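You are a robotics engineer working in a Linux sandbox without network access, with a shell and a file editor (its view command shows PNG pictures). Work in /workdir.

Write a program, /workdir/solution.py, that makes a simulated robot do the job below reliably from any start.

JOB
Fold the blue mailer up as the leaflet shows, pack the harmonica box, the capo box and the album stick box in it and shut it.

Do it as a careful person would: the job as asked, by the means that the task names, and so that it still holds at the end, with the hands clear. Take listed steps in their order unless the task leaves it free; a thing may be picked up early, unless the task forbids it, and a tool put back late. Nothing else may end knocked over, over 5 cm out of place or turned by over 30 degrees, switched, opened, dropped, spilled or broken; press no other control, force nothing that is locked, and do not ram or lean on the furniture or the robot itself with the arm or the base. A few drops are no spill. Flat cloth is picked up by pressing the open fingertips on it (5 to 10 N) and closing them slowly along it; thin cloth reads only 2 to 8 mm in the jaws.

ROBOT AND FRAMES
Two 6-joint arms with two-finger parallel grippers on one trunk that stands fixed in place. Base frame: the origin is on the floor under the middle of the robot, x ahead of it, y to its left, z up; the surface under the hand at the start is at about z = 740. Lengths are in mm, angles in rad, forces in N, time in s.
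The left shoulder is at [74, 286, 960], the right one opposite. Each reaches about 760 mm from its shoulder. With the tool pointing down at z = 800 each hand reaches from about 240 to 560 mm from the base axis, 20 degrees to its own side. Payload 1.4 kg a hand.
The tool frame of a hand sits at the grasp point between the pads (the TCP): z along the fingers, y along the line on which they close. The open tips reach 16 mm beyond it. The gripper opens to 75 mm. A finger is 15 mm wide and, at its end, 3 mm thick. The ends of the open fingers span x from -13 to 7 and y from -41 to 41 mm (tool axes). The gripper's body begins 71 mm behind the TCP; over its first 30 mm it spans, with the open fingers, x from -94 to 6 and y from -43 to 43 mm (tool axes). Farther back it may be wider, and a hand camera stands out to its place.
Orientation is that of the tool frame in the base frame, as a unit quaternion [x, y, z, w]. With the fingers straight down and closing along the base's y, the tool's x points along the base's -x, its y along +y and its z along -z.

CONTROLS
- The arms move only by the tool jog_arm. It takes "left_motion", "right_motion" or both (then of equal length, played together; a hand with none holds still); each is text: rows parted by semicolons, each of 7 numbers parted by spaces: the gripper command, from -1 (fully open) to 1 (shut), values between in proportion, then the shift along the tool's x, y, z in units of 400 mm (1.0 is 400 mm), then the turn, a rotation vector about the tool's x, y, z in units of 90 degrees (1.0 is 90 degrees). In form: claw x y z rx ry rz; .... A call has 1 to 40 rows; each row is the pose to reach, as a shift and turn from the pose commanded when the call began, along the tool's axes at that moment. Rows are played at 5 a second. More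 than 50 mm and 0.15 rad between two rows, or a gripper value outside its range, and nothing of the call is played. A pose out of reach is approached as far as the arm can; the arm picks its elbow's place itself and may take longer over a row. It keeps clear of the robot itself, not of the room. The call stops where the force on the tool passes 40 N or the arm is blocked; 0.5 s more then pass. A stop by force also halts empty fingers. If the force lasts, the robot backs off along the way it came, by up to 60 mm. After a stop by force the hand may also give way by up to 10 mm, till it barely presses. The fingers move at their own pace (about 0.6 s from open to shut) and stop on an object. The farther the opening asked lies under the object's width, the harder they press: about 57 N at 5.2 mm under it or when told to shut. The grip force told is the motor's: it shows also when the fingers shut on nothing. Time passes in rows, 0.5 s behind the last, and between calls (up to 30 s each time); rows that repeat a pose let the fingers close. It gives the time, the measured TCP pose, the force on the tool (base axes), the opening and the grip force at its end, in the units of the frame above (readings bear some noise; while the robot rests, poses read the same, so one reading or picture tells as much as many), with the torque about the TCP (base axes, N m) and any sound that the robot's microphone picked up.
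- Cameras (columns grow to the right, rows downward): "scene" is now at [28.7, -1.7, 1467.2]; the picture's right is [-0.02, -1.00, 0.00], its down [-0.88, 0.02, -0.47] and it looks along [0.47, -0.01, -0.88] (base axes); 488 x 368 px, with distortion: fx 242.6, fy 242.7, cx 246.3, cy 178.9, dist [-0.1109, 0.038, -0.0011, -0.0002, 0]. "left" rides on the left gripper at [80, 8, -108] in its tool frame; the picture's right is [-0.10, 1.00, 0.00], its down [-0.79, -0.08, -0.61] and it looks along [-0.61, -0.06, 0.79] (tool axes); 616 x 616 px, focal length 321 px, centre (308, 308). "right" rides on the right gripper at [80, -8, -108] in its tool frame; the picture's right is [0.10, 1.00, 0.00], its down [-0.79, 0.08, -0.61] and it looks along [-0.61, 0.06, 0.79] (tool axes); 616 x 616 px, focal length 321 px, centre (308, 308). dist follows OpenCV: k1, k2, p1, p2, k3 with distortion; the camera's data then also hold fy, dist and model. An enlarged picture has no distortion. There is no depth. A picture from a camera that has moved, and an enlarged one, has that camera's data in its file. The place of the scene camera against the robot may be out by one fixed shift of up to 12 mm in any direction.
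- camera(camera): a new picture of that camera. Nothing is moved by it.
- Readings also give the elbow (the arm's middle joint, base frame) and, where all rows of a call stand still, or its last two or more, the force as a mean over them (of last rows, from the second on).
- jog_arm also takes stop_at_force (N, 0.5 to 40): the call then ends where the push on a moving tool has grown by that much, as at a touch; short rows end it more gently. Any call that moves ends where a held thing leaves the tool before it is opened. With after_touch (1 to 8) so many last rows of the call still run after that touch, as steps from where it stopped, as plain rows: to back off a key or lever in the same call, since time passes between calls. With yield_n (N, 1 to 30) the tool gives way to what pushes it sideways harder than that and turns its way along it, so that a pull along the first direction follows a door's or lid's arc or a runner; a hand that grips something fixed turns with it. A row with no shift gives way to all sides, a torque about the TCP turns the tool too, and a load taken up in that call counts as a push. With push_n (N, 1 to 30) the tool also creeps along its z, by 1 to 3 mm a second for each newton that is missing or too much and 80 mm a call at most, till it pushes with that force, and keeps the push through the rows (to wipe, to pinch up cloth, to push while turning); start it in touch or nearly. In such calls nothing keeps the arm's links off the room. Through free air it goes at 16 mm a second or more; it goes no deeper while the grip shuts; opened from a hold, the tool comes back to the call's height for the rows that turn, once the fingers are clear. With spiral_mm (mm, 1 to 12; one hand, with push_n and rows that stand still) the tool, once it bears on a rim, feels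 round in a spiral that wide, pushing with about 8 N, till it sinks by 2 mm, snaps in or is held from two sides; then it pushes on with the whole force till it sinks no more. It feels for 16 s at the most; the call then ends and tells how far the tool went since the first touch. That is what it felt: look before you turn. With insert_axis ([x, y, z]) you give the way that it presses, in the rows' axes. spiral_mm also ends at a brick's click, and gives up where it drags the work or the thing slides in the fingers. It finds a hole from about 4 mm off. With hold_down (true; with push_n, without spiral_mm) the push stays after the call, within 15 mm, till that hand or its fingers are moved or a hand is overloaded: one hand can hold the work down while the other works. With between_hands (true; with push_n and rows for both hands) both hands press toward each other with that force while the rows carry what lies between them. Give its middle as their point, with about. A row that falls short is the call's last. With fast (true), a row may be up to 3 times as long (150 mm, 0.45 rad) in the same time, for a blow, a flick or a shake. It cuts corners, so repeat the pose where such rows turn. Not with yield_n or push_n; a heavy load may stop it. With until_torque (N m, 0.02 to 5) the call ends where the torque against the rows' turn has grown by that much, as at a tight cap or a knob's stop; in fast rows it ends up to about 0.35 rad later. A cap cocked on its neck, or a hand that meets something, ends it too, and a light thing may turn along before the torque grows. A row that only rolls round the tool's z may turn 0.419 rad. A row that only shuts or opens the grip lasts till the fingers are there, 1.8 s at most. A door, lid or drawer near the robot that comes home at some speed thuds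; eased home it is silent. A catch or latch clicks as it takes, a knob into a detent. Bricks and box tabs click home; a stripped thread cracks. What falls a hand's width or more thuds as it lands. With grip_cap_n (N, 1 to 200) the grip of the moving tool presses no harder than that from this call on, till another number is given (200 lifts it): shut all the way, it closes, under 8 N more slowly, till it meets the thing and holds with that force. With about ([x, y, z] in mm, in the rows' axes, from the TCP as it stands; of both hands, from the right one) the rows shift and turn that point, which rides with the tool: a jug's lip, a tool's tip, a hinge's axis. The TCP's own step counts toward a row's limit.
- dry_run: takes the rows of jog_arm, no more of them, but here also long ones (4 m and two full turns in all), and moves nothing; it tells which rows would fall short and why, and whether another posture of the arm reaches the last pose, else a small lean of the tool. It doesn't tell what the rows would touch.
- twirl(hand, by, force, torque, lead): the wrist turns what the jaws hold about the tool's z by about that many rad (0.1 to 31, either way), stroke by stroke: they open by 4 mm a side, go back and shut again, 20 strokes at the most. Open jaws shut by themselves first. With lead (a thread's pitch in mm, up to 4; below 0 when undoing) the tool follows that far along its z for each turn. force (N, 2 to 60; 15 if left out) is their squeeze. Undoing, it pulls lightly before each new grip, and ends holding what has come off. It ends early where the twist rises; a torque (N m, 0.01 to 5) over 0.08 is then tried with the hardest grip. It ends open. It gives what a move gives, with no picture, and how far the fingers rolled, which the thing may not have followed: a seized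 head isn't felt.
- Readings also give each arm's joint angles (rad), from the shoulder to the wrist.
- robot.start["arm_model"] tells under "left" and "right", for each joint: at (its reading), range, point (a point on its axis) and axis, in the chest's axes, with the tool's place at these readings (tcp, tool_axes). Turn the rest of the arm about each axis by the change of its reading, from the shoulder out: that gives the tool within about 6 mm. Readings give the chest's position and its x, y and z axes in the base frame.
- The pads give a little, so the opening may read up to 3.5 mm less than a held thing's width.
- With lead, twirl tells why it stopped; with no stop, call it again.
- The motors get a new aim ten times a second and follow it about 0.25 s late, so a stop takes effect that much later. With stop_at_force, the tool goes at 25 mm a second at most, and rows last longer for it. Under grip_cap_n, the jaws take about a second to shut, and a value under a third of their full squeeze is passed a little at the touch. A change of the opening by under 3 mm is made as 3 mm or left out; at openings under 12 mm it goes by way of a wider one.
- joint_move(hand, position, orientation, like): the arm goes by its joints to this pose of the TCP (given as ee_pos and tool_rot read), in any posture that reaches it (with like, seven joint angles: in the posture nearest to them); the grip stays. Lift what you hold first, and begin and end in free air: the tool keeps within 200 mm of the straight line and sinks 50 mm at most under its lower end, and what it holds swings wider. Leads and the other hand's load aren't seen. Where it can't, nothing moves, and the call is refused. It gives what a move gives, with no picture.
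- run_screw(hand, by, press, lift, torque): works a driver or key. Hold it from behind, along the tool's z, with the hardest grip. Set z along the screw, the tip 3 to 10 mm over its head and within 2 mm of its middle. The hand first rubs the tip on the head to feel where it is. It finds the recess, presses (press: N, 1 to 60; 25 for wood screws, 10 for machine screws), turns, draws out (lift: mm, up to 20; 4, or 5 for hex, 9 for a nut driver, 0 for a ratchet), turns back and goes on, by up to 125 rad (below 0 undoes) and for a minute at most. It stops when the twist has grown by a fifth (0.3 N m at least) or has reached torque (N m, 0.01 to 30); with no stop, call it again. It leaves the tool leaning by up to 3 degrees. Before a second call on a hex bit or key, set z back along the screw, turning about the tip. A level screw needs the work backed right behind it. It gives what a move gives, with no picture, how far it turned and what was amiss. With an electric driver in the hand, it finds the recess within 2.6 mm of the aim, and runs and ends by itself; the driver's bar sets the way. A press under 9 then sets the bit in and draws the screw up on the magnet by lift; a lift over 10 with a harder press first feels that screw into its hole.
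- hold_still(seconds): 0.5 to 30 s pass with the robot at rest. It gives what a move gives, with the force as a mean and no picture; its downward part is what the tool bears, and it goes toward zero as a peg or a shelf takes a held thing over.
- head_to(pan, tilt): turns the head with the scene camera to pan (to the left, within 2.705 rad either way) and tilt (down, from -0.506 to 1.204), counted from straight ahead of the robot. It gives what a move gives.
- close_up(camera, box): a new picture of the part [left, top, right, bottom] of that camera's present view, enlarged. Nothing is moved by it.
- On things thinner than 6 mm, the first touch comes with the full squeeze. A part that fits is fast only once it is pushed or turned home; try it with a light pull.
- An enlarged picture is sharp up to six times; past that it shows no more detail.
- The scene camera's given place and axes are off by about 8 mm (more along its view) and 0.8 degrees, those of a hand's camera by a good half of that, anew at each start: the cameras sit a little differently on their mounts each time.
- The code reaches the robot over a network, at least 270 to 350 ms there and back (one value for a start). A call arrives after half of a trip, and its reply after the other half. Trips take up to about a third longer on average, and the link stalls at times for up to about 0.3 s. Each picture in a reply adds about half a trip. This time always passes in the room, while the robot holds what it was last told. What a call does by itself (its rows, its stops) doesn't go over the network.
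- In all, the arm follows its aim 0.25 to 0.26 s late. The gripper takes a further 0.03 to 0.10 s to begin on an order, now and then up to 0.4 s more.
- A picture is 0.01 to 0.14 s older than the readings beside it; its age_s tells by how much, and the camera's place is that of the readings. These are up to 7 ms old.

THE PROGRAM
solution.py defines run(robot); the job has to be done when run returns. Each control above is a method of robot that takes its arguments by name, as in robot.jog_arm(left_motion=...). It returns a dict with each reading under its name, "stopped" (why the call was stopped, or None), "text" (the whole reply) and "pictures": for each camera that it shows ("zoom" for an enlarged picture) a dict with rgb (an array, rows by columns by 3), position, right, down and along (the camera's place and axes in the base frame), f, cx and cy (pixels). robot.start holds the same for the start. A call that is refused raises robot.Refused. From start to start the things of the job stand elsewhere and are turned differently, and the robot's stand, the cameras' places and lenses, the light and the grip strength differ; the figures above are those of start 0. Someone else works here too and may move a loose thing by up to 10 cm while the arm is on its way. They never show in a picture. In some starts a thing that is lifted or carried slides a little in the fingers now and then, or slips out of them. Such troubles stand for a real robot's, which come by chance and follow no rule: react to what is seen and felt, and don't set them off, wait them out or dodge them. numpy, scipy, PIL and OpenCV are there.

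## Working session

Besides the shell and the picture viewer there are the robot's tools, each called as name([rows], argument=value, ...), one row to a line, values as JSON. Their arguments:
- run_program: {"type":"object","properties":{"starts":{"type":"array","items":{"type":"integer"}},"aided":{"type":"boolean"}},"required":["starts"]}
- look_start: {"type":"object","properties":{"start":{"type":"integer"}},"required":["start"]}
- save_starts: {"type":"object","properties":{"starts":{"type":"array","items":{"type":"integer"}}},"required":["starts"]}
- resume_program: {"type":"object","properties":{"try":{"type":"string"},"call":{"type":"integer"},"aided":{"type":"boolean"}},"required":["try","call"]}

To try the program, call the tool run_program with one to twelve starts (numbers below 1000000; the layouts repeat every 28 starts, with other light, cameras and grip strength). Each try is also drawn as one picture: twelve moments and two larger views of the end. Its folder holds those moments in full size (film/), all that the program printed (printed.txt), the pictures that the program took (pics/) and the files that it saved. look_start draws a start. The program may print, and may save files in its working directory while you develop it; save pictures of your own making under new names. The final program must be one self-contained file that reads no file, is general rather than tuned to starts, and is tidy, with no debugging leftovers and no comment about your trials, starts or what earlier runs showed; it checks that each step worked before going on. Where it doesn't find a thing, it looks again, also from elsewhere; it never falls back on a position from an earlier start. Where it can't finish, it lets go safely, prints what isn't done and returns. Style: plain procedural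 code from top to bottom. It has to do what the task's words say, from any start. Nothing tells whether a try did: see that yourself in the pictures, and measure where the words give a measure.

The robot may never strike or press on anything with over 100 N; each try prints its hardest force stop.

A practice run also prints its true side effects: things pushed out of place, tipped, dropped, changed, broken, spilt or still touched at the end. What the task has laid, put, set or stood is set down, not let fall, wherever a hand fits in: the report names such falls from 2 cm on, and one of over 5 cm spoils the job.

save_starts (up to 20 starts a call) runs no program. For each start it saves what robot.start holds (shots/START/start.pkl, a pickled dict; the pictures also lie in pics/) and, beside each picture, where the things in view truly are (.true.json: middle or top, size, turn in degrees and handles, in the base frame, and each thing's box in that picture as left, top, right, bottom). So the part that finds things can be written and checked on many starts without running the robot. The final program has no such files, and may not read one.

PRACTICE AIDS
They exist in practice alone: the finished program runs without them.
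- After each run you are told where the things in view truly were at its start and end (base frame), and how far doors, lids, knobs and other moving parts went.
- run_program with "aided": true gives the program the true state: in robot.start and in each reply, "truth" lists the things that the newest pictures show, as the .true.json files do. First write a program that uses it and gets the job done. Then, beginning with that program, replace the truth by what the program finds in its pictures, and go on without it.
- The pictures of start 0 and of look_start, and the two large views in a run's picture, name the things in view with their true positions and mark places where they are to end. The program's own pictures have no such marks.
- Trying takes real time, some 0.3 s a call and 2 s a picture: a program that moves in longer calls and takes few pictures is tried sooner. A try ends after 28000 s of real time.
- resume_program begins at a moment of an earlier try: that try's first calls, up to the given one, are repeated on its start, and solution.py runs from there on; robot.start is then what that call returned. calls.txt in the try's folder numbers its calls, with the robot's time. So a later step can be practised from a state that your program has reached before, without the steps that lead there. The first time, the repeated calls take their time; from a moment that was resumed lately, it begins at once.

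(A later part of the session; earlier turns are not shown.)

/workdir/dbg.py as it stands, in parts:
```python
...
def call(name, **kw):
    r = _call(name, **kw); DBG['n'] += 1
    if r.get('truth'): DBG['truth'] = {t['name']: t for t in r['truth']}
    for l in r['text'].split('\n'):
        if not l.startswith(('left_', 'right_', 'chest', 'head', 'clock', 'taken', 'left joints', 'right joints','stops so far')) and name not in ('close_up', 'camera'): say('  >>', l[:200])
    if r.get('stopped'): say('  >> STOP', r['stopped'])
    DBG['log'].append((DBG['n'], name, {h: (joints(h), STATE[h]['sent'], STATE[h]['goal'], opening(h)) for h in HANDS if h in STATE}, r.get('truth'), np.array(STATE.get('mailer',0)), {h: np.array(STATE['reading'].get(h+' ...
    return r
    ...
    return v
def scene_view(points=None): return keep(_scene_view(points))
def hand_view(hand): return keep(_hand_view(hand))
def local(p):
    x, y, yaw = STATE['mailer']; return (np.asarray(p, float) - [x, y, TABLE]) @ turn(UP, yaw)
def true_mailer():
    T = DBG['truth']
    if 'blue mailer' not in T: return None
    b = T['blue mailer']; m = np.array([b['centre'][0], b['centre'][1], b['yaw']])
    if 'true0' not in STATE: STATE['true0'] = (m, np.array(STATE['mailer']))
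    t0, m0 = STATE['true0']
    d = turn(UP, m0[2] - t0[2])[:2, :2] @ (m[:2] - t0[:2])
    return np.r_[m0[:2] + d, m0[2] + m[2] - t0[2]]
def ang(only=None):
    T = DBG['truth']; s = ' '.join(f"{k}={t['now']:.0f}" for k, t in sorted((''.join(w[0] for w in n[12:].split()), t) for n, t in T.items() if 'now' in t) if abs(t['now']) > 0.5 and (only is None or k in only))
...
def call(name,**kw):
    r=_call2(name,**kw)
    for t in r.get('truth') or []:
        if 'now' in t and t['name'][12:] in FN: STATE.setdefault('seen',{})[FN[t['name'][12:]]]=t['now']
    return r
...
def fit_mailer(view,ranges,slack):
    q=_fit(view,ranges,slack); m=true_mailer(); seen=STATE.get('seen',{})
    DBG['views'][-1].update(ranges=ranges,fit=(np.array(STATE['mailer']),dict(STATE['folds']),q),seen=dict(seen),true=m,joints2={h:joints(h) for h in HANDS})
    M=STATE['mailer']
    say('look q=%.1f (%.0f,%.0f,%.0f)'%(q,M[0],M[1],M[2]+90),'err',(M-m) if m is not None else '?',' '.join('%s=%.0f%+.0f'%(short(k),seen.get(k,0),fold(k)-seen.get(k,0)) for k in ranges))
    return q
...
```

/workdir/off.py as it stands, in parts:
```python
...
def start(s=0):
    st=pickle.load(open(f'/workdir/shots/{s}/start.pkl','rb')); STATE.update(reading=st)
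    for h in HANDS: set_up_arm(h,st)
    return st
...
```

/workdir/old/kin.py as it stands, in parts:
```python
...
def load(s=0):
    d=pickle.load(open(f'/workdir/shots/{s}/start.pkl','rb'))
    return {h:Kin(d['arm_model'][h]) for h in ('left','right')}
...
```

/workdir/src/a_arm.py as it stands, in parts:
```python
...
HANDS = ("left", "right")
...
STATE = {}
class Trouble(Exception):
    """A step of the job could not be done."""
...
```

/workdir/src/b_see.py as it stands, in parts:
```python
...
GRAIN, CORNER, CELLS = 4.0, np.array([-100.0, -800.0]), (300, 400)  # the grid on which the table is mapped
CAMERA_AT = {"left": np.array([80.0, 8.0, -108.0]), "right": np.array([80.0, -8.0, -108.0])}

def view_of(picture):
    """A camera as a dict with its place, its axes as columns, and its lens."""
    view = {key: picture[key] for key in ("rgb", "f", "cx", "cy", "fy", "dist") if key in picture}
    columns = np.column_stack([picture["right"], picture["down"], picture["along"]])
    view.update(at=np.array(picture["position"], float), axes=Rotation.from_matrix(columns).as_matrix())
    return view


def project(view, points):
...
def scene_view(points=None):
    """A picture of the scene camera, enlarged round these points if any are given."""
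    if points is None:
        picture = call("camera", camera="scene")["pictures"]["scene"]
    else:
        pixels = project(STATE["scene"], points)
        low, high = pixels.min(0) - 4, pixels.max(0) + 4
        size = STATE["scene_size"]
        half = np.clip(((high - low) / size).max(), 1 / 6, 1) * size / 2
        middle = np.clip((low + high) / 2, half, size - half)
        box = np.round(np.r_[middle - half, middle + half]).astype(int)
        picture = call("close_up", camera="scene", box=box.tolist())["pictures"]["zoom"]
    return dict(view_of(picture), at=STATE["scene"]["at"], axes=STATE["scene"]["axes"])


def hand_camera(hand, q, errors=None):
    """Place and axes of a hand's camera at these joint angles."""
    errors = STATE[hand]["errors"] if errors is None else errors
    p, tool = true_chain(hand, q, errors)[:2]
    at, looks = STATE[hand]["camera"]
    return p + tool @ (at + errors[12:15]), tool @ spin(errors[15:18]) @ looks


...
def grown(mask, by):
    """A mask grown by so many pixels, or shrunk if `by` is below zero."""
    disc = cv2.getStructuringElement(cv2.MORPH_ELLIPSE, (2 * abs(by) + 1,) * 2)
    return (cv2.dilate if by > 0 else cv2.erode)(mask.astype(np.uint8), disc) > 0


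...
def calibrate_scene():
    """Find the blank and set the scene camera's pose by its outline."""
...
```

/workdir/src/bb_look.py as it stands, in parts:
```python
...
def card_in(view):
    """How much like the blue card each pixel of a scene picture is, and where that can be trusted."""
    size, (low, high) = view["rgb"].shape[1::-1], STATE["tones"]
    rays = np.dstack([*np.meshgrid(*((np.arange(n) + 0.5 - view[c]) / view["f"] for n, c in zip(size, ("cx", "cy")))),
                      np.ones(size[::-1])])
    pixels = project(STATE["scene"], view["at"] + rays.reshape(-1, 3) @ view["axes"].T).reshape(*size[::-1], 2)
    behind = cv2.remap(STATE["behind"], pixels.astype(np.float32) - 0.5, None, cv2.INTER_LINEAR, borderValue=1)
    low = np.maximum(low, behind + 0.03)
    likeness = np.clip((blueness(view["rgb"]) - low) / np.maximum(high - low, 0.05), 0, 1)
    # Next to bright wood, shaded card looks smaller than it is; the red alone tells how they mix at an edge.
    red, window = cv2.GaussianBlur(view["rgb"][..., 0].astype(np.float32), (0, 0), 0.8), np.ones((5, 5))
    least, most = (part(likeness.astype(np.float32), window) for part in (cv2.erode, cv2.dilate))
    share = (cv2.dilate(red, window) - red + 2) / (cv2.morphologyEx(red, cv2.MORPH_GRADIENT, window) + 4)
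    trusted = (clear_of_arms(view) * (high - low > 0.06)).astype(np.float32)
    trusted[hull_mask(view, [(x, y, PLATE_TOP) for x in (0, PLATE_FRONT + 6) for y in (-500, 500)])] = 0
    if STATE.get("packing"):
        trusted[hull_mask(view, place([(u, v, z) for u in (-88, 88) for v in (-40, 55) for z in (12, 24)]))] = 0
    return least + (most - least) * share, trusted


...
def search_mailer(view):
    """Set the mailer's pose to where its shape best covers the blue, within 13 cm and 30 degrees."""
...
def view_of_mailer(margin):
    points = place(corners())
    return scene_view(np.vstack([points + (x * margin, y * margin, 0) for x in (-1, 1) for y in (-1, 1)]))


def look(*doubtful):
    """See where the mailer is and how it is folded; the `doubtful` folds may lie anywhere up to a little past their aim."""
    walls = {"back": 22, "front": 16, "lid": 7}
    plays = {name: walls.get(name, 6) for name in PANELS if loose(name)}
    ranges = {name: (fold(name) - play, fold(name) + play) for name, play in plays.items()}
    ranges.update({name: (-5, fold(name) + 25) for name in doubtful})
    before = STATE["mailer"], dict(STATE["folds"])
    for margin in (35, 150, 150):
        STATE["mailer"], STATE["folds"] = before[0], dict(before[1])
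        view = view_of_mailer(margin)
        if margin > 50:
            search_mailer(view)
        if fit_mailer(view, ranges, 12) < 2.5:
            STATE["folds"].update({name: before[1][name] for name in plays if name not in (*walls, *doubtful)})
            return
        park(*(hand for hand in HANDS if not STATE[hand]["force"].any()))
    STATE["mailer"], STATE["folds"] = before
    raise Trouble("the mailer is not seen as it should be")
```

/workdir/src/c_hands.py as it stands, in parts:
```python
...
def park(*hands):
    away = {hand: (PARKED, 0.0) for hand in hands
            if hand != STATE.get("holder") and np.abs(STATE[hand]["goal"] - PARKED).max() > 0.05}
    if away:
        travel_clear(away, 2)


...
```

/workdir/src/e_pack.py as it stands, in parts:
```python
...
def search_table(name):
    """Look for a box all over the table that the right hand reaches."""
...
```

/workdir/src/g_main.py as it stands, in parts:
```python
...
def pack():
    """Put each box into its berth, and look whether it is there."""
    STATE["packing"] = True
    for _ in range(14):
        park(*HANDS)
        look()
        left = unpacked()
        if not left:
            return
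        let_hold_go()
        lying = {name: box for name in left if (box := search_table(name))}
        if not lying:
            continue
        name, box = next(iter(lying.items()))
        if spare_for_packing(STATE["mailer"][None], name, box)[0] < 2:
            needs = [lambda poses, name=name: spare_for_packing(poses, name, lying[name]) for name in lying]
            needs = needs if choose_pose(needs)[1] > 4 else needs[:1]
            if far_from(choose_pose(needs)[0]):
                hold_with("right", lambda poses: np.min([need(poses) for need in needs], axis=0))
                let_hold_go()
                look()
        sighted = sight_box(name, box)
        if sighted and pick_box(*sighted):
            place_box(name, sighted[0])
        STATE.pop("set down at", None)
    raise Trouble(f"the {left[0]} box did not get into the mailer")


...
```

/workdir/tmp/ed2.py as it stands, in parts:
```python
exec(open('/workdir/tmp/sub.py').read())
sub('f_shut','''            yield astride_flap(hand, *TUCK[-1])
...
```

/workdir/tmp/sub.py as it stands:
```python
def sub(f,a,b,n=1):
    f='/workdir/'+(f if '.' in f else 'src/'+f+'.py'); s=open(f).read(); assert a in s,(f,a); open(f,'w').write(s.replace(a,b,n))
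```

```bash
cd /workdir && cat src/e_pack.py src/f_shut.py
```

```text
# ---------------------------------------------------------------- packing

SIZES = {"harmonica": (108, 34, 17), "capo": (85, 45, 16), "album stick": (70, 40, 16)}
# Where each box comes down (u, v), the tilt that keeps the hand off the lid and the front wall there,
# and how far it is then drawn to the left, out of the way of the lid's wing.
BERTHS = {"harmonica": (0, 30, 21, 0), "capo": (-39, -14, -6, 0), "album stick": (47, -13, -4, 8)}
CUBE = np.array([(x, y, z) for x in (-0.5, 0.5) for y in (-0.5, 0.5) for z in (-0.5, 0.5)])
COMPASS = np.array([(cos(angle), sin(angle)) for angle in range(0, 360, 10)]).T
BOARD = 7  # about how high over the table the boxes lie
GENTLE = 25  # N with which a box is gripped
OVER_WING = 180  # height at which a held box passes over the lid's wing


def coloured(view, name):
    """Where a picture has the colour of a box: red, yellow or green."""
    logs = np.log(cv2.GaussianBlur(view["rgb"].astype(np.float32), (0, 0), 0.8) + 4)
    red, yellow = logs[..., 0] - logs[..., 1], logs[..., 1] - logs[..., 2]
    hue = yellow - 1.6 * red
    hue -= np.median(np.r_[hue[(red > 0.1) & (np.abs(hue) < 0.5)], 0])
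    return {"harmonica": (red > 0.7) & (hue < -0.8), "capo": (hue > 0.42) & (red > 0.05) & (yellow > 0.7),
            "album stick": (red < -0.12) & (yellow > 0.2)}[name]


def patches(mask, scale):
    """The outlines of the patches of a mask that are large enough for a box, at `scale` pixels a mm."""
    mask = grown(mask, -1)
    mask = grown(grown(mask, 2 + int(3 * scale)), -1 - int(3 * scale))
    outlines = cv2.findContours(mask.astype(np.uint8), cv2.RETR_EXTERNAL, cv2.CHAIN_APPROX_NONE)[0]
    return [outline[:, 0] + 0.5 for outline in outlines if cv2.contourArea(outline) > 500 * scale ** 2]


def fit_box(view, outline, size, posed, guess, spread):
    """The values for which `posed` gives the middle and axes of a box with this outline, and the misfit in pixels."""
    reaches = (outline @ COMPASS).max(0) + 0.5

    def gaps(values):
        middle, box = posed(values)
        gap = (project(view, middle + CUBE * size @ box.T) @ COMPASS).max(0) - reaches
        return np.r_[gap - np.clip(gap.mean(), -2, 2), (values - guess) / spread]

    fit = least_squares(gaps, guess, loss="soft_l1", x_scale=spread, max_nfev=25)
    return fit.x, np.abs(fit.fun[:len(reaches)]).mean()


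def lying_box(view, name, near):
    """The place, heading and size of a box that lies in this picture, flat or on its side; None if it is not there."""
    length, width, height = SIZES[name]
    scale = view["f"] / ((near - view["at"]) @ view["axes"][:, 2])
    found = [(2.5, None)]
    for outline in patches(coloured(view, name), scale):
        rays = np.column_stack([(outline - [view["cx"], view["cy"]]) / view["f"], np.ones(len(outline))]) @ view["axes"].T
        spots = view["at"] + rays * (TABLE + 16 - view["at"][2]) / np.minimum(rays[:, 2:], -0.05)
        (x, y), sides, angle = cv2.minAreaRect(spots[:, :2].astype(np.float32))
        if 0.7 * length < max(sides) < 1.6 * length:
            for size, doubt in (((length, width, height), 0), ((length, height, width), 0.7)):
                def posed(values):
                    return np.r_[values[:2], TABLE + BOARD + size[2] / 2], turn(UP, values[2])

                values, misfit = fit_box(view, outline, size, posed, np.array([x, y, angle + 90 * (sides[0] < sides[1])]), np.full(3, 50.0))
                found.append((misfit / scale + doubt, {"middle": posed(values)[0], "heading": values[2], "size": size}))
    return min(found, key=lambda entry: entry[0])[1]


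def search_table(name):
    """Look for a box all over the table that the right hand reaches."""
    for x, y, half in ((380, -270, 250), (380, 60, 250), (300, -400, 150), (500, -400, 150), (300, -150, 150), (500, -150, 150)):
        middle = np.array([x, y, TABLE])
        box = lying_box(scene_view(middle + 2 * half * CUBE * [0.8, 1, 0]), name, middle)
        if box is not None:
            return box
    return None


def on_box(box, way, height=0.0):
    """The open jaws round a lying box, with their tips this high above what it lies on."""
    turned, tilt, pitch = way
    tool = turn(UP, box["heading"] + turned) @ np.diag([1.0, -1, -1]) @ turn([1, 0, 0], tilt) @ turn([0, 1, 0], -pitch)
    grip = box["size"][1] + 16.0 - abs(tilt) / 3
    tips = box["middle"] + UP * (height - box["size"][2] / 2 + 6 * abs(sin(pitch)) + grip / 2 * abs(sin(tilt)))
    return tips - tool @ TIP, tool, grip, np.zeros(3)


def way_to_take(box):
    """From which end and with what tilt and pitch the right hand gets at a box best."""
    ways = np.array([(turned, tilt, pitch) for turned in (0, 180) for tilt in (0, -6, 6, -12, 12) for pitch in range(-20, 31, 5)])
    spares = [room_of_arm("right", *map(np.array, zip(*(on_box(box, way, height)[:2] for way in ways))), 60, -2) for height in (0, 70)]
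    return ways[(3 * np.minimum(np.min(spares, axis=0), 8) - np.abs(ways - [0, 0, 15]) @ [0, 1.5, 0.5]).argmax()]


def sight_box(name, box):
    """Bring the right hand over a box; gives the box as the hand's camera sees it and the way to take it."""
    for height in (110, 70, 70, 70):
        way, expected = way_to_take(box), box["middle"]
        go_to(right=on_box(box, way, height))
        settle("right", within=4)
        seen = lying_box(hand_view("right"), name, expected)
        if seen is None:
            return None
        seen["heading"] += 180 * round((box["heading"] - seen["heading"]) / 180)
        if height < 100 and np.linalg.norm(seen["middle"] - expected) < 15 and abs(seen["heading"] - box["heading"]) < 15:
            return seen, way
        box = seen
    return None


def holds(box):
    return -5 < opening("right") - box["size"][1] < 3


def pick_box(box, way):
    """Take a box by its long sides and lift it; notes its place in the jaws and tells whether it is held."""
    move(right=on_box(box, way, box["size"][2] + 8))
    settle("right", within=1.5)
    move(right=[on_box(box, way), (None, None, None, -4 * UP)], step=8, rest=3)
    move(right=(*raised(on_box(box, way), -np.clip(lack("right")[2], -9, 9))[:3], -UP))
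    move(right=(None, None, 0.0), rest=8, grip_cap_n=GENTLE)
    STATE["set down at"] = aim("right")
    if not holds(box):
        move(right=(None, None, box["size"][1] + 16.0), rest=4)
    move(right=[raised((*STATE["set down at"], None), height) for height in (20, OVER_WING)], step=25)
    p, tool, _, _ = on_box(box, way)
    x, _, z = (box["middle"] - p) @ tool
    box["held"] = np.array([x, z, way[2]])
    return holds(box)


def see_in_jaws(name, box):
    """Measure how far a box has slid or swung in the jaws."""
    view, (p, tool) = hand_view("right"), pose("right")

    def posed(values):
        return p + tool @ [values[0], 0, values[1]], tool @ turn([0, 1, 0], values[2])

    middle, held = posed(box["held"])
    mask = coloured(view, name) & hull_mask(view, middle + CUBE * np.add(box["size"], [30, 2, 20]) @ held.T)
    fits = [fit_box(view, outline, box["size"], posed, box["held"], np.array([4.0, 2, 4])) for outline in patches(mask, 2.3)]
    box["held"] = min([(box["held"], 6.5), *fits], key=lambda fit: fit[1] + 0.12 * np.abs(fit[0] - box["held"]).sum())[0]


def in_berth(name, box, height=0.0, grip=0.0, drawn=False):
    """The right hand with the middle of a held box this high over where it would rest, on the line along which it goes in."""
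    u, v, tilt, draw = BERTHS[name]
    u -= draw * drawn
    x, z, pitch = box["held"]
    tool = at((0, 0, 0), (0, tilt, np.clip(pitch, 13, 22)))[1]
    rests = CARD + (box["size"][1] * abs(sin(tilt)) + box["size"][2] * cos(tilt)) / 2
    middle = place([np.interp(height, [110, OVER_WING], [u, 175]), v - np.clip(height - 10, 0, 70) * max(sin(tilt), 0), rests + height])
    return middle - tool @ [x, 0, z], tool, grip, np.zeros(3)


def spare_for_packing(poses, name, box):
    """What taking a box from where it lies and putting it into its berth leave to spare."""
    way = [in_berth(name, dict(box, held=(0, 10, 15)), height) for height in (0, 40, 110, OVER_WING)]
    spares = [reach_to_spare(poses, right=way)]
    for p, tool, grip, _ in way[:2]:
        moved, turns = carried(poses, p)
        _, centres, radii = hand_balls("right", moved[:, 0], turns @ tool, grip)
        spares.append(off_lid(poses, centres[:, -3:], radii[-3:] - 4))
    taking = way_to_take(box)
    for p, tool, grip, _ in (on_box(box, taking, height) for height in (0, 45, 90, 135)):
        spares.append(off_lid(poses, *hand_balls("right", p[None], tool[None], grip)[1:]) - 8)
    return np.min(spares, axis=0)


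def place_box(name, box):
    """Carry a held box over its berth, set it down there and let go."""
    go_to(right=in_berth(name, box, OVER_WING))
    before = STATE["mailer"]
    look()
    if far_from(before, 25):
        go_to(right=in_berth(name, box, OVER_WING))
    insist("right", in_berth(name, box, 110), step=25)
    see_in_jaws(name, box)
    # A box that hangs askew meets the floor with one end, and swings level in the eased grip.
    askew = box["size"][0] / 2 * abs(sin(box["held"][2] - np.clip(box["held"][2], 13, 22)))
    for height in (85 + askew, 25 + askew, 8 + askew):
        insist("right", in_berth(name, box, height), step=12)
        settle("right", within=1.5 + height / 20, tries=2)
    if holds(box):
        insist("right", [in_berth(name, box, 8 + askew), in_berth(name, box), (None, None, None, -3 * UP)], step=4, rest=4, grip_cap_n=9)
        insist("right", [in_berth(name, box), in_berth(name, box, 1, 0, True)], step=2, rest=3)
    wide = box["size"][1] + 7.0
    move(right=(None, None, wide, np.zeros(3)), rest=4, grip_cap_n=200)
    move(right=[in_berth(name, box, height, wide, True) for height in (10, 25, 80, 110)], step=12, rest=0)
    move(right=in_berth(name, box, OVER_WING, wide), rest=0)


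def unpacked():
    """The boxes that the scene camera does not see in the mailer."""
    mouth = place([(-95, -58, 75), (95, -58, 75), (95, 58, 75), (-95, 58, 75)])
    view = scene_view(mouth)
    inside = hull_mask(view, mouth)
    return [name for name in SIZES if (grown(coloured(view, name), -1) & inside).sum() < 0.015 * inside.sum()]


# ---------------------------------------------------------------- wings, flap and lid

HALF_SHUT = 48  # lid angle up to which the flap can still be led behind the front wall
TUCKED = 70  # lid angle from which a lid that stays has its flap inside


def on_wing(hand, angle, radius=52, newtons=0.0):
    """The shut fingertips on the outside of a wing of the lid."""
    side, name = SIDE_OF[hand], hand + " wing"
    lean = -90, -np.interp(angle, [90, 155], [55, 45]), np.interp(angle, [0, 90, 155], [18, 32, 50])
    u, v, z = folded(name, [side * (92 + radius), 192, -4], {**STATE["folds"], name: angle})
    return at((side * u, v, z), lean, force=newtons * np.array([-sin(angle), -cos(angle), 0]), mirror=side)


def before_wing(angle, radius=48, newtons=0.0):
    """The left hand's shut fingertips on the inside of the left wing."""
    spot = folded("left wing", [-92 - radius, 198, 5], {**STATE["folds"], "left wing": angle})
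    return at(spot, (-90, 55, 42), force=(0, newtons, 0))


def flatten_wing(top):
    """Push the left wing back level with the lid, out of the way of the side that rises past it."""
    start = fold("left wing")
    go_to(left=before_wing(start + 5, 125))
    move(left=[before_wing(start + 20, 95), before_wing(start + 22)])
    follow(2, left=[before_wing(angle, 48, 1) for angle in (start, (start + top) / 2, top, top)])
    call("hold_still", seconds=4)
    move(left=[before_wing(18), before_wing(18, 125)], step=20)
    park("left")
    STATE["folds"]["left wing"] = 2


def spare_for_wing(poses, hand):
    return reach_to_spare(poses, **{hand: [raised(on_wing(hand, 10, 110), 30), *(on_wing(hand, angle) for angle in (-22, 90, 155))]})


def fold_wing(hand, top):
    start = fold(hand + " wing")
    press_down(other(hand), 18)
    go_to(**{hand: raised(on_wing(hand, min(start + 10, 30), 110), 30)})
    move(**{hand: [on_wing(hand, min(start - 15, 30), 95), on_wing(hand, start - 22, 54)]})
    settle(hand, within=2)
    angles = np.r_[np.arange(start + 5, top - 6, 16), top, top]
    follow(4, **{hand: [on_wing(hand, angle, 52, np.clip((angle - start) / 10, 0, 2.4)) for angle in angles]})
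    call("hold_still", seconds=6)
    move(**{hand: [*(on_wing(hand, *stage) for stage in ((120, 52, 1), (95,), (70,), (55, 60))),
                   at((190, 0, 170), (-90, -50, 20), mirror=SIDE_OF[hand])]})
    park(hand)
    press_down(other(hand))
    STATE["folds"][hand + " wing"] = 90


def on_flap(angle, grip, u=64, radius=32, newtons=0.0, lid=0.0):
    """The right hand's jaws round the flap, from its side."""
    folds = {**STATE["folds"], "flap": angle, "lid": lid}
    return at(folded("flap", [u, 245.5 + radius, 0], folds), (0, fold("back") - 90 + lid + angle, 68), grip, force=-newtons * UP)


def spare_for_flap(poses):
    return reach_to_spare(poses, right=[on_flap(0, 40, 135, 45), on_flap(0, 40), on_flap(55, 0), on_flap(112, 0), on_flap(60, 25, 140, 55)])


def fold_flap(top):
    """Grip the flap, fold it far over while bearing down on the lid and let it spring back."""
    start, lid, rest = fold("flap"), fold("lid"), 0.66 * top - 12
    go_to(right=on_flap(start, 40, 135, 45, 0, lid))
    settle("right", within=2)
    move(right=on_flap(start, 40, lid=lid), step=20)
    settle("right", within=2)
    if pinch("right", 200):
        for angle in np.linspace(start, top, 6):
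            insist("right", on_flap(angle, 0, newtons=4, lid=-min(angle - start, 40) / 10), rest=1)
        call("hold_still", seconds=6)
        move(right=[on_flap(angle, 0, newtons=2) for angle in np.linspace(top - 10, rest, 4)])
        start, lid = rest, 0
    move(right=on_flap(start, 25, lid=lid), rest=3)
    move(right=on_flap(start, 25, 140, 55, 0, lid), step=15)
    park("right")
    STATE["folds"].update(flap=start, lid=lid)


# The way in which the flap is tucked in: lid angle, flap angle, the hand's tilt, its opening and its push.
TUCK = ((8, 80, 5, 50, 1.5), (16, 88, 5, 50, 2.5), (24, 96, 5, 47, 3), (32, 103, 5, 47, 3.5), (40, 109, 8, 49, 3.5),
        (46, 112, 12, 49, 3.5), (52, 112, 16, 49, 3.5), (58, 111, 20, 50, 3.5), (63, 108, 22, 54, 3.5), (67, 106, 24, 54, 3.5),
        (70, 104, 25, 54, 3.5))


def astride_flap(hand, lid, flap, tilt, grip, newtons=0.0):
    """One fingertip on the flap and the other behind the lid, pushing toward the lid's hinge."""
    spot = folded("flap", [0, 287.5, -2.5], {**STATE["folds"], "lid": lid, "flap": flap})
    return at(spot, (0, tilt, 25), grip, 1, newtons * np.array([0, 0.8 * sin(lid), -cos(0.8 * lid)]), SIDE_OF[hand])


def on_lid(hand, lid, tilt=0, grip=72, newtons=3.0):
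    spot = folded("lid", [0, 203, -2.5], {**STATE["folds"], "lid": lid})
    return at(spot, (0, tilt, 25), grip, -1, newtons * np.array([0, -cos(lid), -sin(lid)]), SIDE_OF[hand])


def spare_for_lid(poses, hand):
    return reach_to_spare(poses, **{hand: [raised(astride_flap(hand, 0, 60, 5, 50), 40), astride_flap(hand, *TUCK[-1]), on_lid(hand, 93)]})


def tucking(hand):
    """The waypoints that tuck the flap in; the fingertip stays on the flap till the lid is really far enough down."""
    yield astride_flap(hand, fold("lid") + 2, fold("flap") + 4, 5, 50, 0.5)
    yield from (astride_flap(hand, max(lid, fold("lid") - 6), *rest) for lid, *rest in TUCK if rest[0] > fold("flap") + 6)
    for _ in range(4):
        if lack(hand)[2] < -2.5:
            yield astride_flap(hand, *TUCK[-1])


def tuck_flap(hand):
    """Bend the flap on while the lid goes down, so that it enters behind the front wall; True if the lid got that far."""
    first = astride_flap(hand, fold("lid"), fold("flap"), 5, 50)
    go_to(**{hand: raised(first, 40)})
    move(**{hand: raised(first, 10)})
    settle(hand, within=1.5)
    if not follow(9, **{hand: tucking(hand)}) or lack(hand)[2] < -6.5:
        move(**{hand: [astride_flap(hand, lid, flap - 15, tilt, 66) for lid, flap, tilt, _, _ in TUCK[6::-2]]}, step=15)
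        return False
    move(**{hand: [on_lid(hand, 70, 20, 60, 5), on_lid(hand, 71, 13, 66, 5), on_lid(hand, 73, 5, 72, 4)]}, step=4)
    STATE["folds"]["lid"] = 74
    return True


def shut_lid(hand):
    """Bring the lid down and press it home."""
    if fold("lid") > TUCKED:
        go_to(**{hand: raised(on_lid(hand, fold("lid") - 6), 50)})
    if fold("lid") > TUCKED or tuck_flap(hand):
        follow(6, **{hand: [on_lid(hand, angle) for angle in (74, 80, 85, 90, 92, 94) if angle > fold("lid") - 8]})
        call("hold_still", seconds=8)
        move(**{hand: on_lid(hand, 80, newtons=0)}, step=3)
    rise(hand, height=TABLE + 280 - aim(hand)[0][2])
    park(hand)


def beside_box(hand):
    return at((190, 10, 120), (-90, -55, 10), mirror=SIDE_OF[hand])


def see_lid():
    """Look at the mailer from a side, where a lid that stands ajar shows, and note the lid's angle."""
    for lid, flap in ((91, 88), (50, 62), (15, 60)):
        STATE["folds"].update(lid=lid, flap=flap)
        if attempt(look) is None:
            break
    else:
        raise Trouble("the mailer is not seen")
    hand = max(HANDS, key=lambda hand: reach_to_spare(STATE["mailer"][None], **{hand: [beside_box(hand)]})[0])
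    go_to(**{hand: beside_box(hand)})
    settle(hand, within=4)
    view, start = hand_view(hand), STATE["mailer"]
    blue = blueness(view["rgb"])
    card = np.median(blue[hull_mask(view, place(CUBE * [170, 90, 50] + 40 * UP))])
    evidence = np.where(blue > card - 0.2, 1, -1) * clear_of_arms(view)

    def cover(guess):
        x, y, lid = guess
        STATE["mailer"] = start + (x, y, 0)
        STATE["folds"].update(lid=lid, flap=88 if lid > 60 else 60)
        return (paint(view) * evidence).sum() + 20 * lid

    cover(max(((x, y, lid) for x in (-4, 0, 4) for y in (-4, 0, 4) for lid in range(91, 0, -4)), key=cover))
    park(hand)
```

```bash
cd /workdir && sed -n 110,321p src/b_see.py
```

```text
    x, y, yaw = STATE["mailer"]
    return np.asarray(points, float) @ turn(UP, yaw).T + [x, y, TABLE]


def heading(directions):
    """Directions from the mailer's frame to the room."""
    return np.asarray(directions, float) @ turn(UP, STATE["mailer"][2]).T


def blank_outline():
    points, outward = [], []
    for run in BLANK_EDGES:
        for a, b in zip(np.array(run[:-1], float), np.array(run[1:], float)):
            along = unit(b - a)
            for distance in np.arange(2.5, np.linalg.norm(b - a) - 2.4, 4):
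                u, v = a + distance * along
                points += [(u, v, CARD), (-u, v, CARD)]
                outward += [(along[1], -along[0], 0), (-along[1], -along[0], 0)]
    return np.array(points), np.array(outward)


def blank_shape():
    half = np.array([(*point, CARD) for run in BLANK_EDGES for point in run])
    return np.vstack([half, half[::-1] * [-1, 1, 1]])


def find_blank(view):
    """Set the mailer's pose to where the blank's shape best covers the blue; gives the share covered."""
    blue = from_above(view, (blueness(view["rgb"]) > 0).astype(np.float32), TABLE + CARD)
    best = (-1, None)
    for yaw in np.arange(-180, 180, 3.0):
        stamp = fill(np.zeros((171, 171), np.float32), (blank_shape() @ turn(UP, yaw).T / GRAIN + 85)[:, 1::-1], 1.0)
        cover = cv2.filter2D(blue, -1, stamp / stamp.sum(), borderType=cv2.BORDER_CONSTANT)
        cell = np.unravel_index(cover.argmax(), CELLS)
        if cover[cell] > best[0]:
            best = (cover[cell], np.r_[CORNER + GRAIN * np.array(cell), yaw])
    STATE["mailer"] = best[1]
    return best[0]


def blue_edges(view, points, outward, maps, reach):
    """Near each outline point, the pixel where blue card gives way to the table."""
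    pixels = project(view, points)
    along = project(view, points + 0.5 * np.cross(UP, outward)) - pixels
    normal = np.column_stack([along[:, 1], -along[:, 0]])
    normal /= np.linalg.norm(normal, axis=1)[:, None] + 1e-9
    normal *= np.sign(((project(view, points + 0.5 * outward) - pixels) * normal).sum(1))[:, None]
    steps = np.arange(-reach - 4, reach + 4.01, 0.5)
    grid = pixels[:, None] + steps[None, :, None] * normal[:, None] - 0.5
    blue, red = (map_coordinates(m, [grid[..., 1], grid[..., 0]], order=1, cval=np.nan) for m in maps)
    border = (blue[:, :-16] > 0) & (blue[:, 16:] < -0.2) & (red[:, 16:] > np.maximum(1.5 * red[:, :-16], 40))
    slope = np.nan_to_num(blue[:, 7:-9] - blue[:, 9:-7])
    score = slope * border * (1 - 0.3 * np.abs(steps[8:-8]) / max(reach, 30))
    each, peak = np.arange(len(points)), np.clip(score.argmax(1), 1, score.shape[1] - 2)
    before, top, after = (slope[each, peak + i] for i in (-1, 0, 1))
    offset = steps[8:-8][peak] + 0.5 * np.clip(0.5 * (after - before) / np.maximum(2 * top - before - after, 1e-6), -1, 1)
    return pixels + offset[:, None] * normal, normal, score[each, peak] > 0.02


def camera_on_blank(view, reaches):
    """The camera's pose from the flat blank's outline, with the fit's weight matrix; None if it fails."""
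    points, outward = blank_outline()
    points, outward = place(points), heading(outward)
    maps = blueness(view["rgb"]), cv2.GaussianBlur(view["rgb"][..., 0].astype(np.float32), (0, 0), 0.8)
    for reach in reaches:
        found, normal, good = blue_edges(view, points, outward, maps, reach)
        if good.sum() < 50:
            return None

        def gaps(change):
            return ((project(nudged(view, change), points[good]) - found[good]) * normal[good]).sum(1)

        change = np.zeros(6)
        for k in range(6):
            gap = gaps(change)
            slopes = np.column_stack([(gaps(change + d) - gap) / d.sum() for d in np.diag([0.1] * 3 + [1e-4] * 3)])
            weight = 1 / (1 + (gap / max(0.7, reach / (3 + 2 * k))) ** 2)
            firmness = slopes.T @ (slopes * weight[:, None])
            change -= np.linalg.solve(firmness + reach * np.diag([0.01] * 3 + [10] * 3), slopes.T @ (weight * gap))
        gap = gaps(change)
        view = nudged(view, change)
    if (np.abs(gap) < 1.2).sum() < max(60, 0.75 * len(gap)):
        return None
    return dict(view, firmness=firmness)


def fit_arm(hand, sights):
    """Joint offsets, mounting error and camera error that explain the camera poses seen."""
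    spread = np.r_[[0.02, 0.02, 0.02, 0.06, 0.03, 0.035], [15, 12, 6], [0.008, 0.008, 0.015], [5] * 3, [0.007] * 3]
    floor = np.diag([0.4] * 3 + [0.002] * 3) ** 2
    whiten = [np.linalg.inv(np.linalg.cholesky(2 * np.linalg.inv(s["firmness"]) + floor)) for s in sights]

    def misfit(scaled):
        errors, rows = scaled * spread, [scaled]
        for sight, weight in zip(sights, whiten):
            at, looks = hand_camera(hand, sight["joints"], errors)
            rows.append(weight @ np.r_[at - sight["at"], spin_of(looks @ sight["axes"].T)])
        return np.concatenate(rows)

    fit = least_squares(misfit, STATE[hand]["errors"] / spread, loss="soft_l1", f_scale=2.0, max_nfev=30)
    STATE[hand]["errors"] = fit.x * spread
    return np.abs(fit.fun[18:]).reshape(-1, 6).max(1)


def calibrate_arm(hand):
    """Look at the flat blank from several sides and fit the arm's errors to the pictures."""
    side = 1 if hand == "right" else -1
    foot = STATE[hand]["point"][0]
    sights = []
    # tip place in the mailer's frame, lean outward and inward from the shoulder, roll
    for u, v, z, out, inward, roll in (
            (60, 40, 190, 0, 0, 0), (150, 40, 110, 10, 30, -60), (20, -10, 100, 35, 10, 0), (-30, 60, 120, 15, -25, 60),
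            (60, 150, 110, 5, 0, -75), (130, 10, 90, -15, 35, 10), (40, 40, 130, 30, 20, 70), (80, 60, 90, 10, -20, -20),
            (100, 0, 160, 10, 0, 30), (0, 100, 160, 25, 10, -30), (120, 100, 150, 20, 0, 0)):
        p = place([side * u, v, z])
        p[0] = max(p[0], 290)
        ahead = unit((p - foot) * [1, 1, 0])
        across = np.cross(UP, ahead)
        for extra, back in ((0, 0), (10, 0), (20, 0), (20, 25), (30, 25), (30, 60), (30, 100)):
            tool = turn(across, -out - extra) @ turn(ahead, side * inward) @ axes(-UP, across) @ turn(UP, side * roll)
            q, miss = solve(hand, p - back * ahead, tool, margin=0.15)
            if miss < 1 and q[2] > 0.7:
                break
        else:
            continue
        if not travel(**{hand: (q, 0.0)}, rest=4):
            continue
        note_lag(hand)
        sight = camera_on_blank(hand_view(hand), (45, 45, 25, 12, 6, 3, 3) if len(sights) < 3 else (25, 12, 6, 3, 3))
        if sight is not None:
            sights.append(sight)
            misfits = fit_arm(hand, sights)
        if len(sights) >= 10:
            break
    return len(sights) >= 5 and np.median(misfits) < 3.5 and (misfits > 7).sum() <= 1


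def distances(mask):
    """For each cell of the table's grid, the mm to a mask on it; below zero within the mask."""
    outside, inside = (cv2.distanceTransform(part.astype(np.uint8), cv2.DIST_L2, 5) for part in (~mask, mask))
    return GRAIN * (outside - inside)


def map_table(view):
    """Note the colours of wood and card, where the table is free and what else in the picture is bluish."""
    blue = blueness(view["rgb"])
    blank = fill(np.zeros(blue.shape, np.uint8), project(view, place(blank_shape())) - 0.5, 1) > 0
    around = grown(blank, 9) & ~grown(blank, 4)
    card, wood = np.median(blue[grown(blank, -3)]), np.percentile(blue[around], 35)
    STATE["tones"] = wood + (card - wood) * np.array([0.25, 0.65])
    STATE["behind"] = np.where(grown(blank, 3), wood, cv2.dilate(blue, np.ones((3, 3)))).astype(np.float32)

    logs = np.log(cv2.GaussianBlur(view["rgb"].astype(np.float32), (0, 0), 1) + 6)
    logs -= np.median(logs[around & (blue < STATE["tones"][0])], axis=0)
    shade = logs.mean(2)
    plain = (np.abs(logs - shade[..., None]).max(2) < 0.13) & (shade > -1)
    plain, blank = (from_above(view, mask.astype(np.float32), TABLE) > 0.5 for mask in (plain, grown(blank, 3)))
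    middle = np.abs(CORNER[1] + GRAIN * np.arange(CELLS[1]) - 100) < 400
    share = (plain & ~blank & middle).sum(1) / np.maximum((~blank & middle).sum(1), 1)
    edge = np.argmax(np.convolve(share > 0.5, np.ones(8), "valid") == 8)
    things = ~(plain | blank)
    things[:edge + 4] = False
    things = grown(grown(things, -4), 4)
    leaflet = things & (from_above(view, ((blue > STATE["tones"][0]) & (shade > -0.1)).astype(np.float32), TABLE) > 0.5)
    leaflet[:edge + 80] = False
    leaflet = grown(grown(np.maximum.accumulate(grown(leaflet, -1)), 14), -12)
    STATE.update(edge=CORNER[0] + GRAIN * edge, low=distances(things), tall=distances(leaflet))


def calibrate_scene():
    """Find the blank and set the scene camera's pose by its outline."""
    STATE["scene"] = view_of(call("camera", camera="scene")["pictures"]["scene"])
    STATE["scene_size"] = np.array(STATE["scene"]["rgb"].shape[1::-1], float)
    if find_blank(STATE["scene"]) < 0.6:
        return False
    outline = place(blank_outline()[0])
    view = camera_on_blank(scene_view(outline + 0.08 * (outline - outline.mean(0))), (14, 8, 4, 3, 3))
    if view is None:
        return False
    twist = np.degrees(spin_of(STATE["scene"]["axes"] @ view["axes"].T)[2])
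    middle = place([0, 0, 0])
    STATE["scene"].update(at=middle + turn(UP, twist) @ (view["at"] - middle), axes=turn(UP, twist) @ view["axes"])
    STATE["mailer"][2] += twist
    map_table(STATE["scene"])
    return True


def begin(robot):
    STATE.clear()
    STATE.update(robot=robot, reading=robot.start, folds={}, clicks=0)
    for hand in HANDS:
        set_up_arm(hand, robot.start)
        view = view_of(robot.start["pictures"][hand])
        p, tool = pose(hand)
        STATE[hand]["camera"] = (CAMERA_AT[hand], tool.T @ view["axes"])
        swing(hand, PARKED)


def survey():
    """Find the blank and calibrate the cameras and arms on it."""
    for _ in range(3):
        if not calibrate_scene():
            continue
        for hand in HANDS[::-1]:
            good = calibrate_arm(hand)
            move(**{hand: (aim(hand)[0] + 60 * UP,)}, rest=0)
            travel(**{hand: (PARKED, 0.0)})
            if not good:
                break
        else:
            return
    raise Trouble("the flat mailer was not found")
```

```bash
cd /workdir && cp -r src old/src070 && cat tmp/sub.py && python3 - <<'E'
import pickle,glob
f=sorted(glob.glob('shots/*/start.pkl'))
for p in f[:30]:
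    s=pickle.load(open(p,'rb')); print(p.split('/')[1], s['head pan, tilt'], end=' | ')
E
python3 - <<'E'
exec(open('/workdir/tmp/sub.py').read())
sub('b_see','''CAMERA_AT = {''','''GAZES = ((0.0, 0.0), (-0.35, 0.0), (0.35, -0.12))  # rad of pan and tilt by which the head is turned in a search
CAMERA_AT = {''')
sub('b_see','''def hand_camera(hand, q, errors=None):''','''def refresh_scene():
    """Take a whole picture with the scene camera, and correct the pose given for it as far as that is known."""
    given = view_of(call("camera", camera="scene")["pictures"]["scene"])
    shift, twist = STATE["scene error"]
    STATE["scene"] = dict(given, at=given["at"] + shift, axes=given["axes"] @ twist)
    return given


def turn_head(gaze):
    if gaze != STATE["gaze"]:
        pan, tilt = np.add(STATE["robot"].start["head pan, tilt"], gaze).tolist()
        call("head_to", pan=pan, tilt=tilt)
        STATE["gaze"] = gaze
        refresh_scene()


def looking_round(search):
    """What a search with the scene camera finds, with the head turned aside as long as it finds nothing."""
    for gaze in GAZES:
        turn_head(gaze)
        found = search()
        if found:
            break
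    turn_head(GAZES[0])
    return found


def hand_camera(hand, q, errors=None):''')
sub('b_see','''    STATE["behind"] = np.where(grown(blank, 3), wood, cv2.dilate(blue, np.ones((3, 3)))).astype(np.float32)
''','''    STATE["behind"] = dict(view, blue=np.where(grown(blank, 3), wood, cv2.dilate(blue, np.ones((3, 3)))).astype(np.float32))
''')
sub('b_see','''    STATE["scene"] = view_of(call("camera", camera="scene")["pictures"]["scene"])
    STATE["scene_size"] = np.array(STATE["scene"]["rgb"].shape[1::-1], float)
''','''    given = refresh_scene()
''')
sub('b_see','''    STATE["mailer"][2] += twist
''','''    STATE["scene error"] = STATE["scene"]["at"] - given["at"], given["axes"].T @ STATE["scene"]["axes"]
    STATE["mailer"][2] += twist
''')
sub('b_see','''        size = STATE["scene_size"]
''','''        size = np.array(STATE["robot"].start["pictures"]["scene"]["rgb"].shape[1::-1])
''')
sub('b_see','''    STATE.update(robot=robot, reading=robot.start, folds={}, clicks=0)
''','''    STATE.update(robot=robot, reading=robot.start, folds={}, clicks=0, gaze=GAZES[0])
    STATE["scene error"] = np.zeros(3), np.eye(3)
''')
sub('b_see','''        if not calibrate_scene():
            continue
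        for hand in HANDS[::-1]:''','''        if not looking_round(calibrate_scene):
            break
        for hand in HANDS[::-1]:''')
sub('b_see','''def scene_view(points=None):
    """A picture of the scene camera, enlarged round these points if any are given."""
    if points is None:
        picture = call("camera", camera="scene")["pictures"]["scene"]
    else:
        pixels = project(STATE["scene"], points)
        low, high = pixels.min(0) - 4, pixels.max(0) + 4
        size = np.array(STATE["robot"].start["pictures"]["scene"]["rgb"].shape[1::-1])
        half = np.clip(((high - low) / size).max(), 1 / 6, 1) * size / 2
        middle = np.clip((low + high) / 2, half, size - half)
        box = np.round(np.r_[middle - half, middle + half]).astype(int)
        picture = call("close_up", camera="scene", box=box.tolist())["pictures"]["zoom"]
''','''def scene_view(points):
    """A picture of the scene camera, enlarged round these points."""
    pixels = project(STATE["scene"], points)
    low, high = pixels.min(0) - 4, pixels.max(0) + 4
    size = np.array(STATE["robot"].start["pictures"]["scene"]["rgb"].shape[1::-1])
    half = np.clip(((high - low) / size).max(), 1 / 6, 1) * size / 2
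    middle = np.clip((low + high) / 2, half, size - half)
    box = np.round(np.r_[middle - half, middle + half]).astype(int)
    picture = call("close_up", camera="scene", box=box.tolist())["pictures"]["zoom"]
''')
sub('bb_look','''    pixels = project(STATE["scene"], view["at"] + rays.reshape(-1, 3) @ view["axes"].T).reshape(*size[::-1], 2)
    behind = cv2.remap(STATE["behind"], pixels''','''    pixels = project(STATE["behind"], view["at"] + 700 * rays.reshape(-1, 3) @ view["axes"].T).reshape(*size[::-1], 2)
    behind = cv2.remap(STATE["behind"]["blue"], pixels''')
sub('bb_look','''    for margin in (35, 150, 150):
        STATE["mailer"], STATE["folds"] = before[0], dict(before[1])
        view = view_of_mailer(margin)
        if margin > 50:
            search_mailer(view)
        if fit_mailer(view, ranges, 12) < 2.5:
            STATE["folds"].update({name: before[1][name] for name in plays if name not in (*walls, *doubtful)})
            return
        park(*(hand for hand in HANDS if not STATE[hand]["force"].any()))
    STATE["mailer"], STATE["folds"] = before
    raise Trouble("the mailer is not seen as it should be")
''','''
    def fits(margin=150):
        STATE["mailer"], STATE["folds"] = before[0], dict(before[1])
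        view = view_of_mailer(margin)
        if margin > 50:
            search_mailer(view)
        if fit_mailer(view, ranges, 12) < 2.5:
            STATE["folds"].update({name: before[1][name] for name in plays if name not in (*walls, *doubtful)})
            return True
        STATE["mailer"], STATE["folds"] = before[0], dict(before[1])
        return False

    if not fits(35):
        park(*(hand for hand in HANDS if not STATE[hand]["force"].any()))
        if not looking_round(fits):
            raise Trouble("the mailer is not seen as it should be")
''')
sub('e_pack','''if (box := search_table(name))}''','''if (box := search_table(name))}''') if False else None
sub('g_main','''        lying = {name: box for name in left if (box := search_table(name))}
''','''        lying = {name: box for name in left if (box := looking_round(lambda: search_table(name)))}
''')
E
grep -n "scene_view()" src/*.py dbg.py; grep -n "scene_size\|\"behind\"\|'behind'" src/*.py dbg.py tmp/mk*.py | cut -c1-150
```

```text
def sub(f,a,b,n=1):
    f='/workdir/'+(f if '.' in f else 'src/'+f+'.py'); s=open(f).read(); assert a in s,(f,a); open(f,'w').write(s.replace(a,b,n))
0 [-0.023, 1.086] | 1 [-0.04, 1.112] | 10 [0.056, 1.049] | 11 [0.042, 1.119] | 12 [-0.206, 1.169] | 13 [0.093, 1.203] | 14 [0.012, 1.189] | 15 [0.079, 1.164] | 16 [0.052, 1.07] | 17 [-0.337, 1.103] | 18 [-0.037, 1.061] | 19 [0.049, 1.141] | 2 [-0.017, 1.086] | 20 [0.096, 1.201] | 21 [-0.066, 1.075] | 22 [-0.225, 1.115] | 23 [-0.15, 1.061] | 24 [0.049, 1.145] | 25 [0.173, 1.175] | 26 [-0.012, 0.909] | 27 [-0.003, 1.082] | 3 [0.072, 1.051] | 4 [-0.166, 1.176] | 5 [-0.311, 1.189] | 6 [-0.019, 1.096] | 7 [-0.068, 1.014] | 8 [-0.276, 1.103] | 9 [-0.141, 1.119] | src/b_see.py:285:    STATE["behind"] = dict(view, blue=np.where(grown(blank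, 3), wood, cv2.dilate(blue, np.ones((3, 3)))).astype(np.float32))
src/bb_look.py:92:    pixels = project(STATE["behind"], view["at"] + 700 * rays.reshape(-1, 3) @ view["axes"].T).reshape(*size[::-1], 2)
src/bb_look.py:93:    behind = cv2.remap(STATE["behind"]["blue"], pixels.astype(np.float32) - 0.5, None, cv2.INTER_LINEAR, borderValue=1)
```

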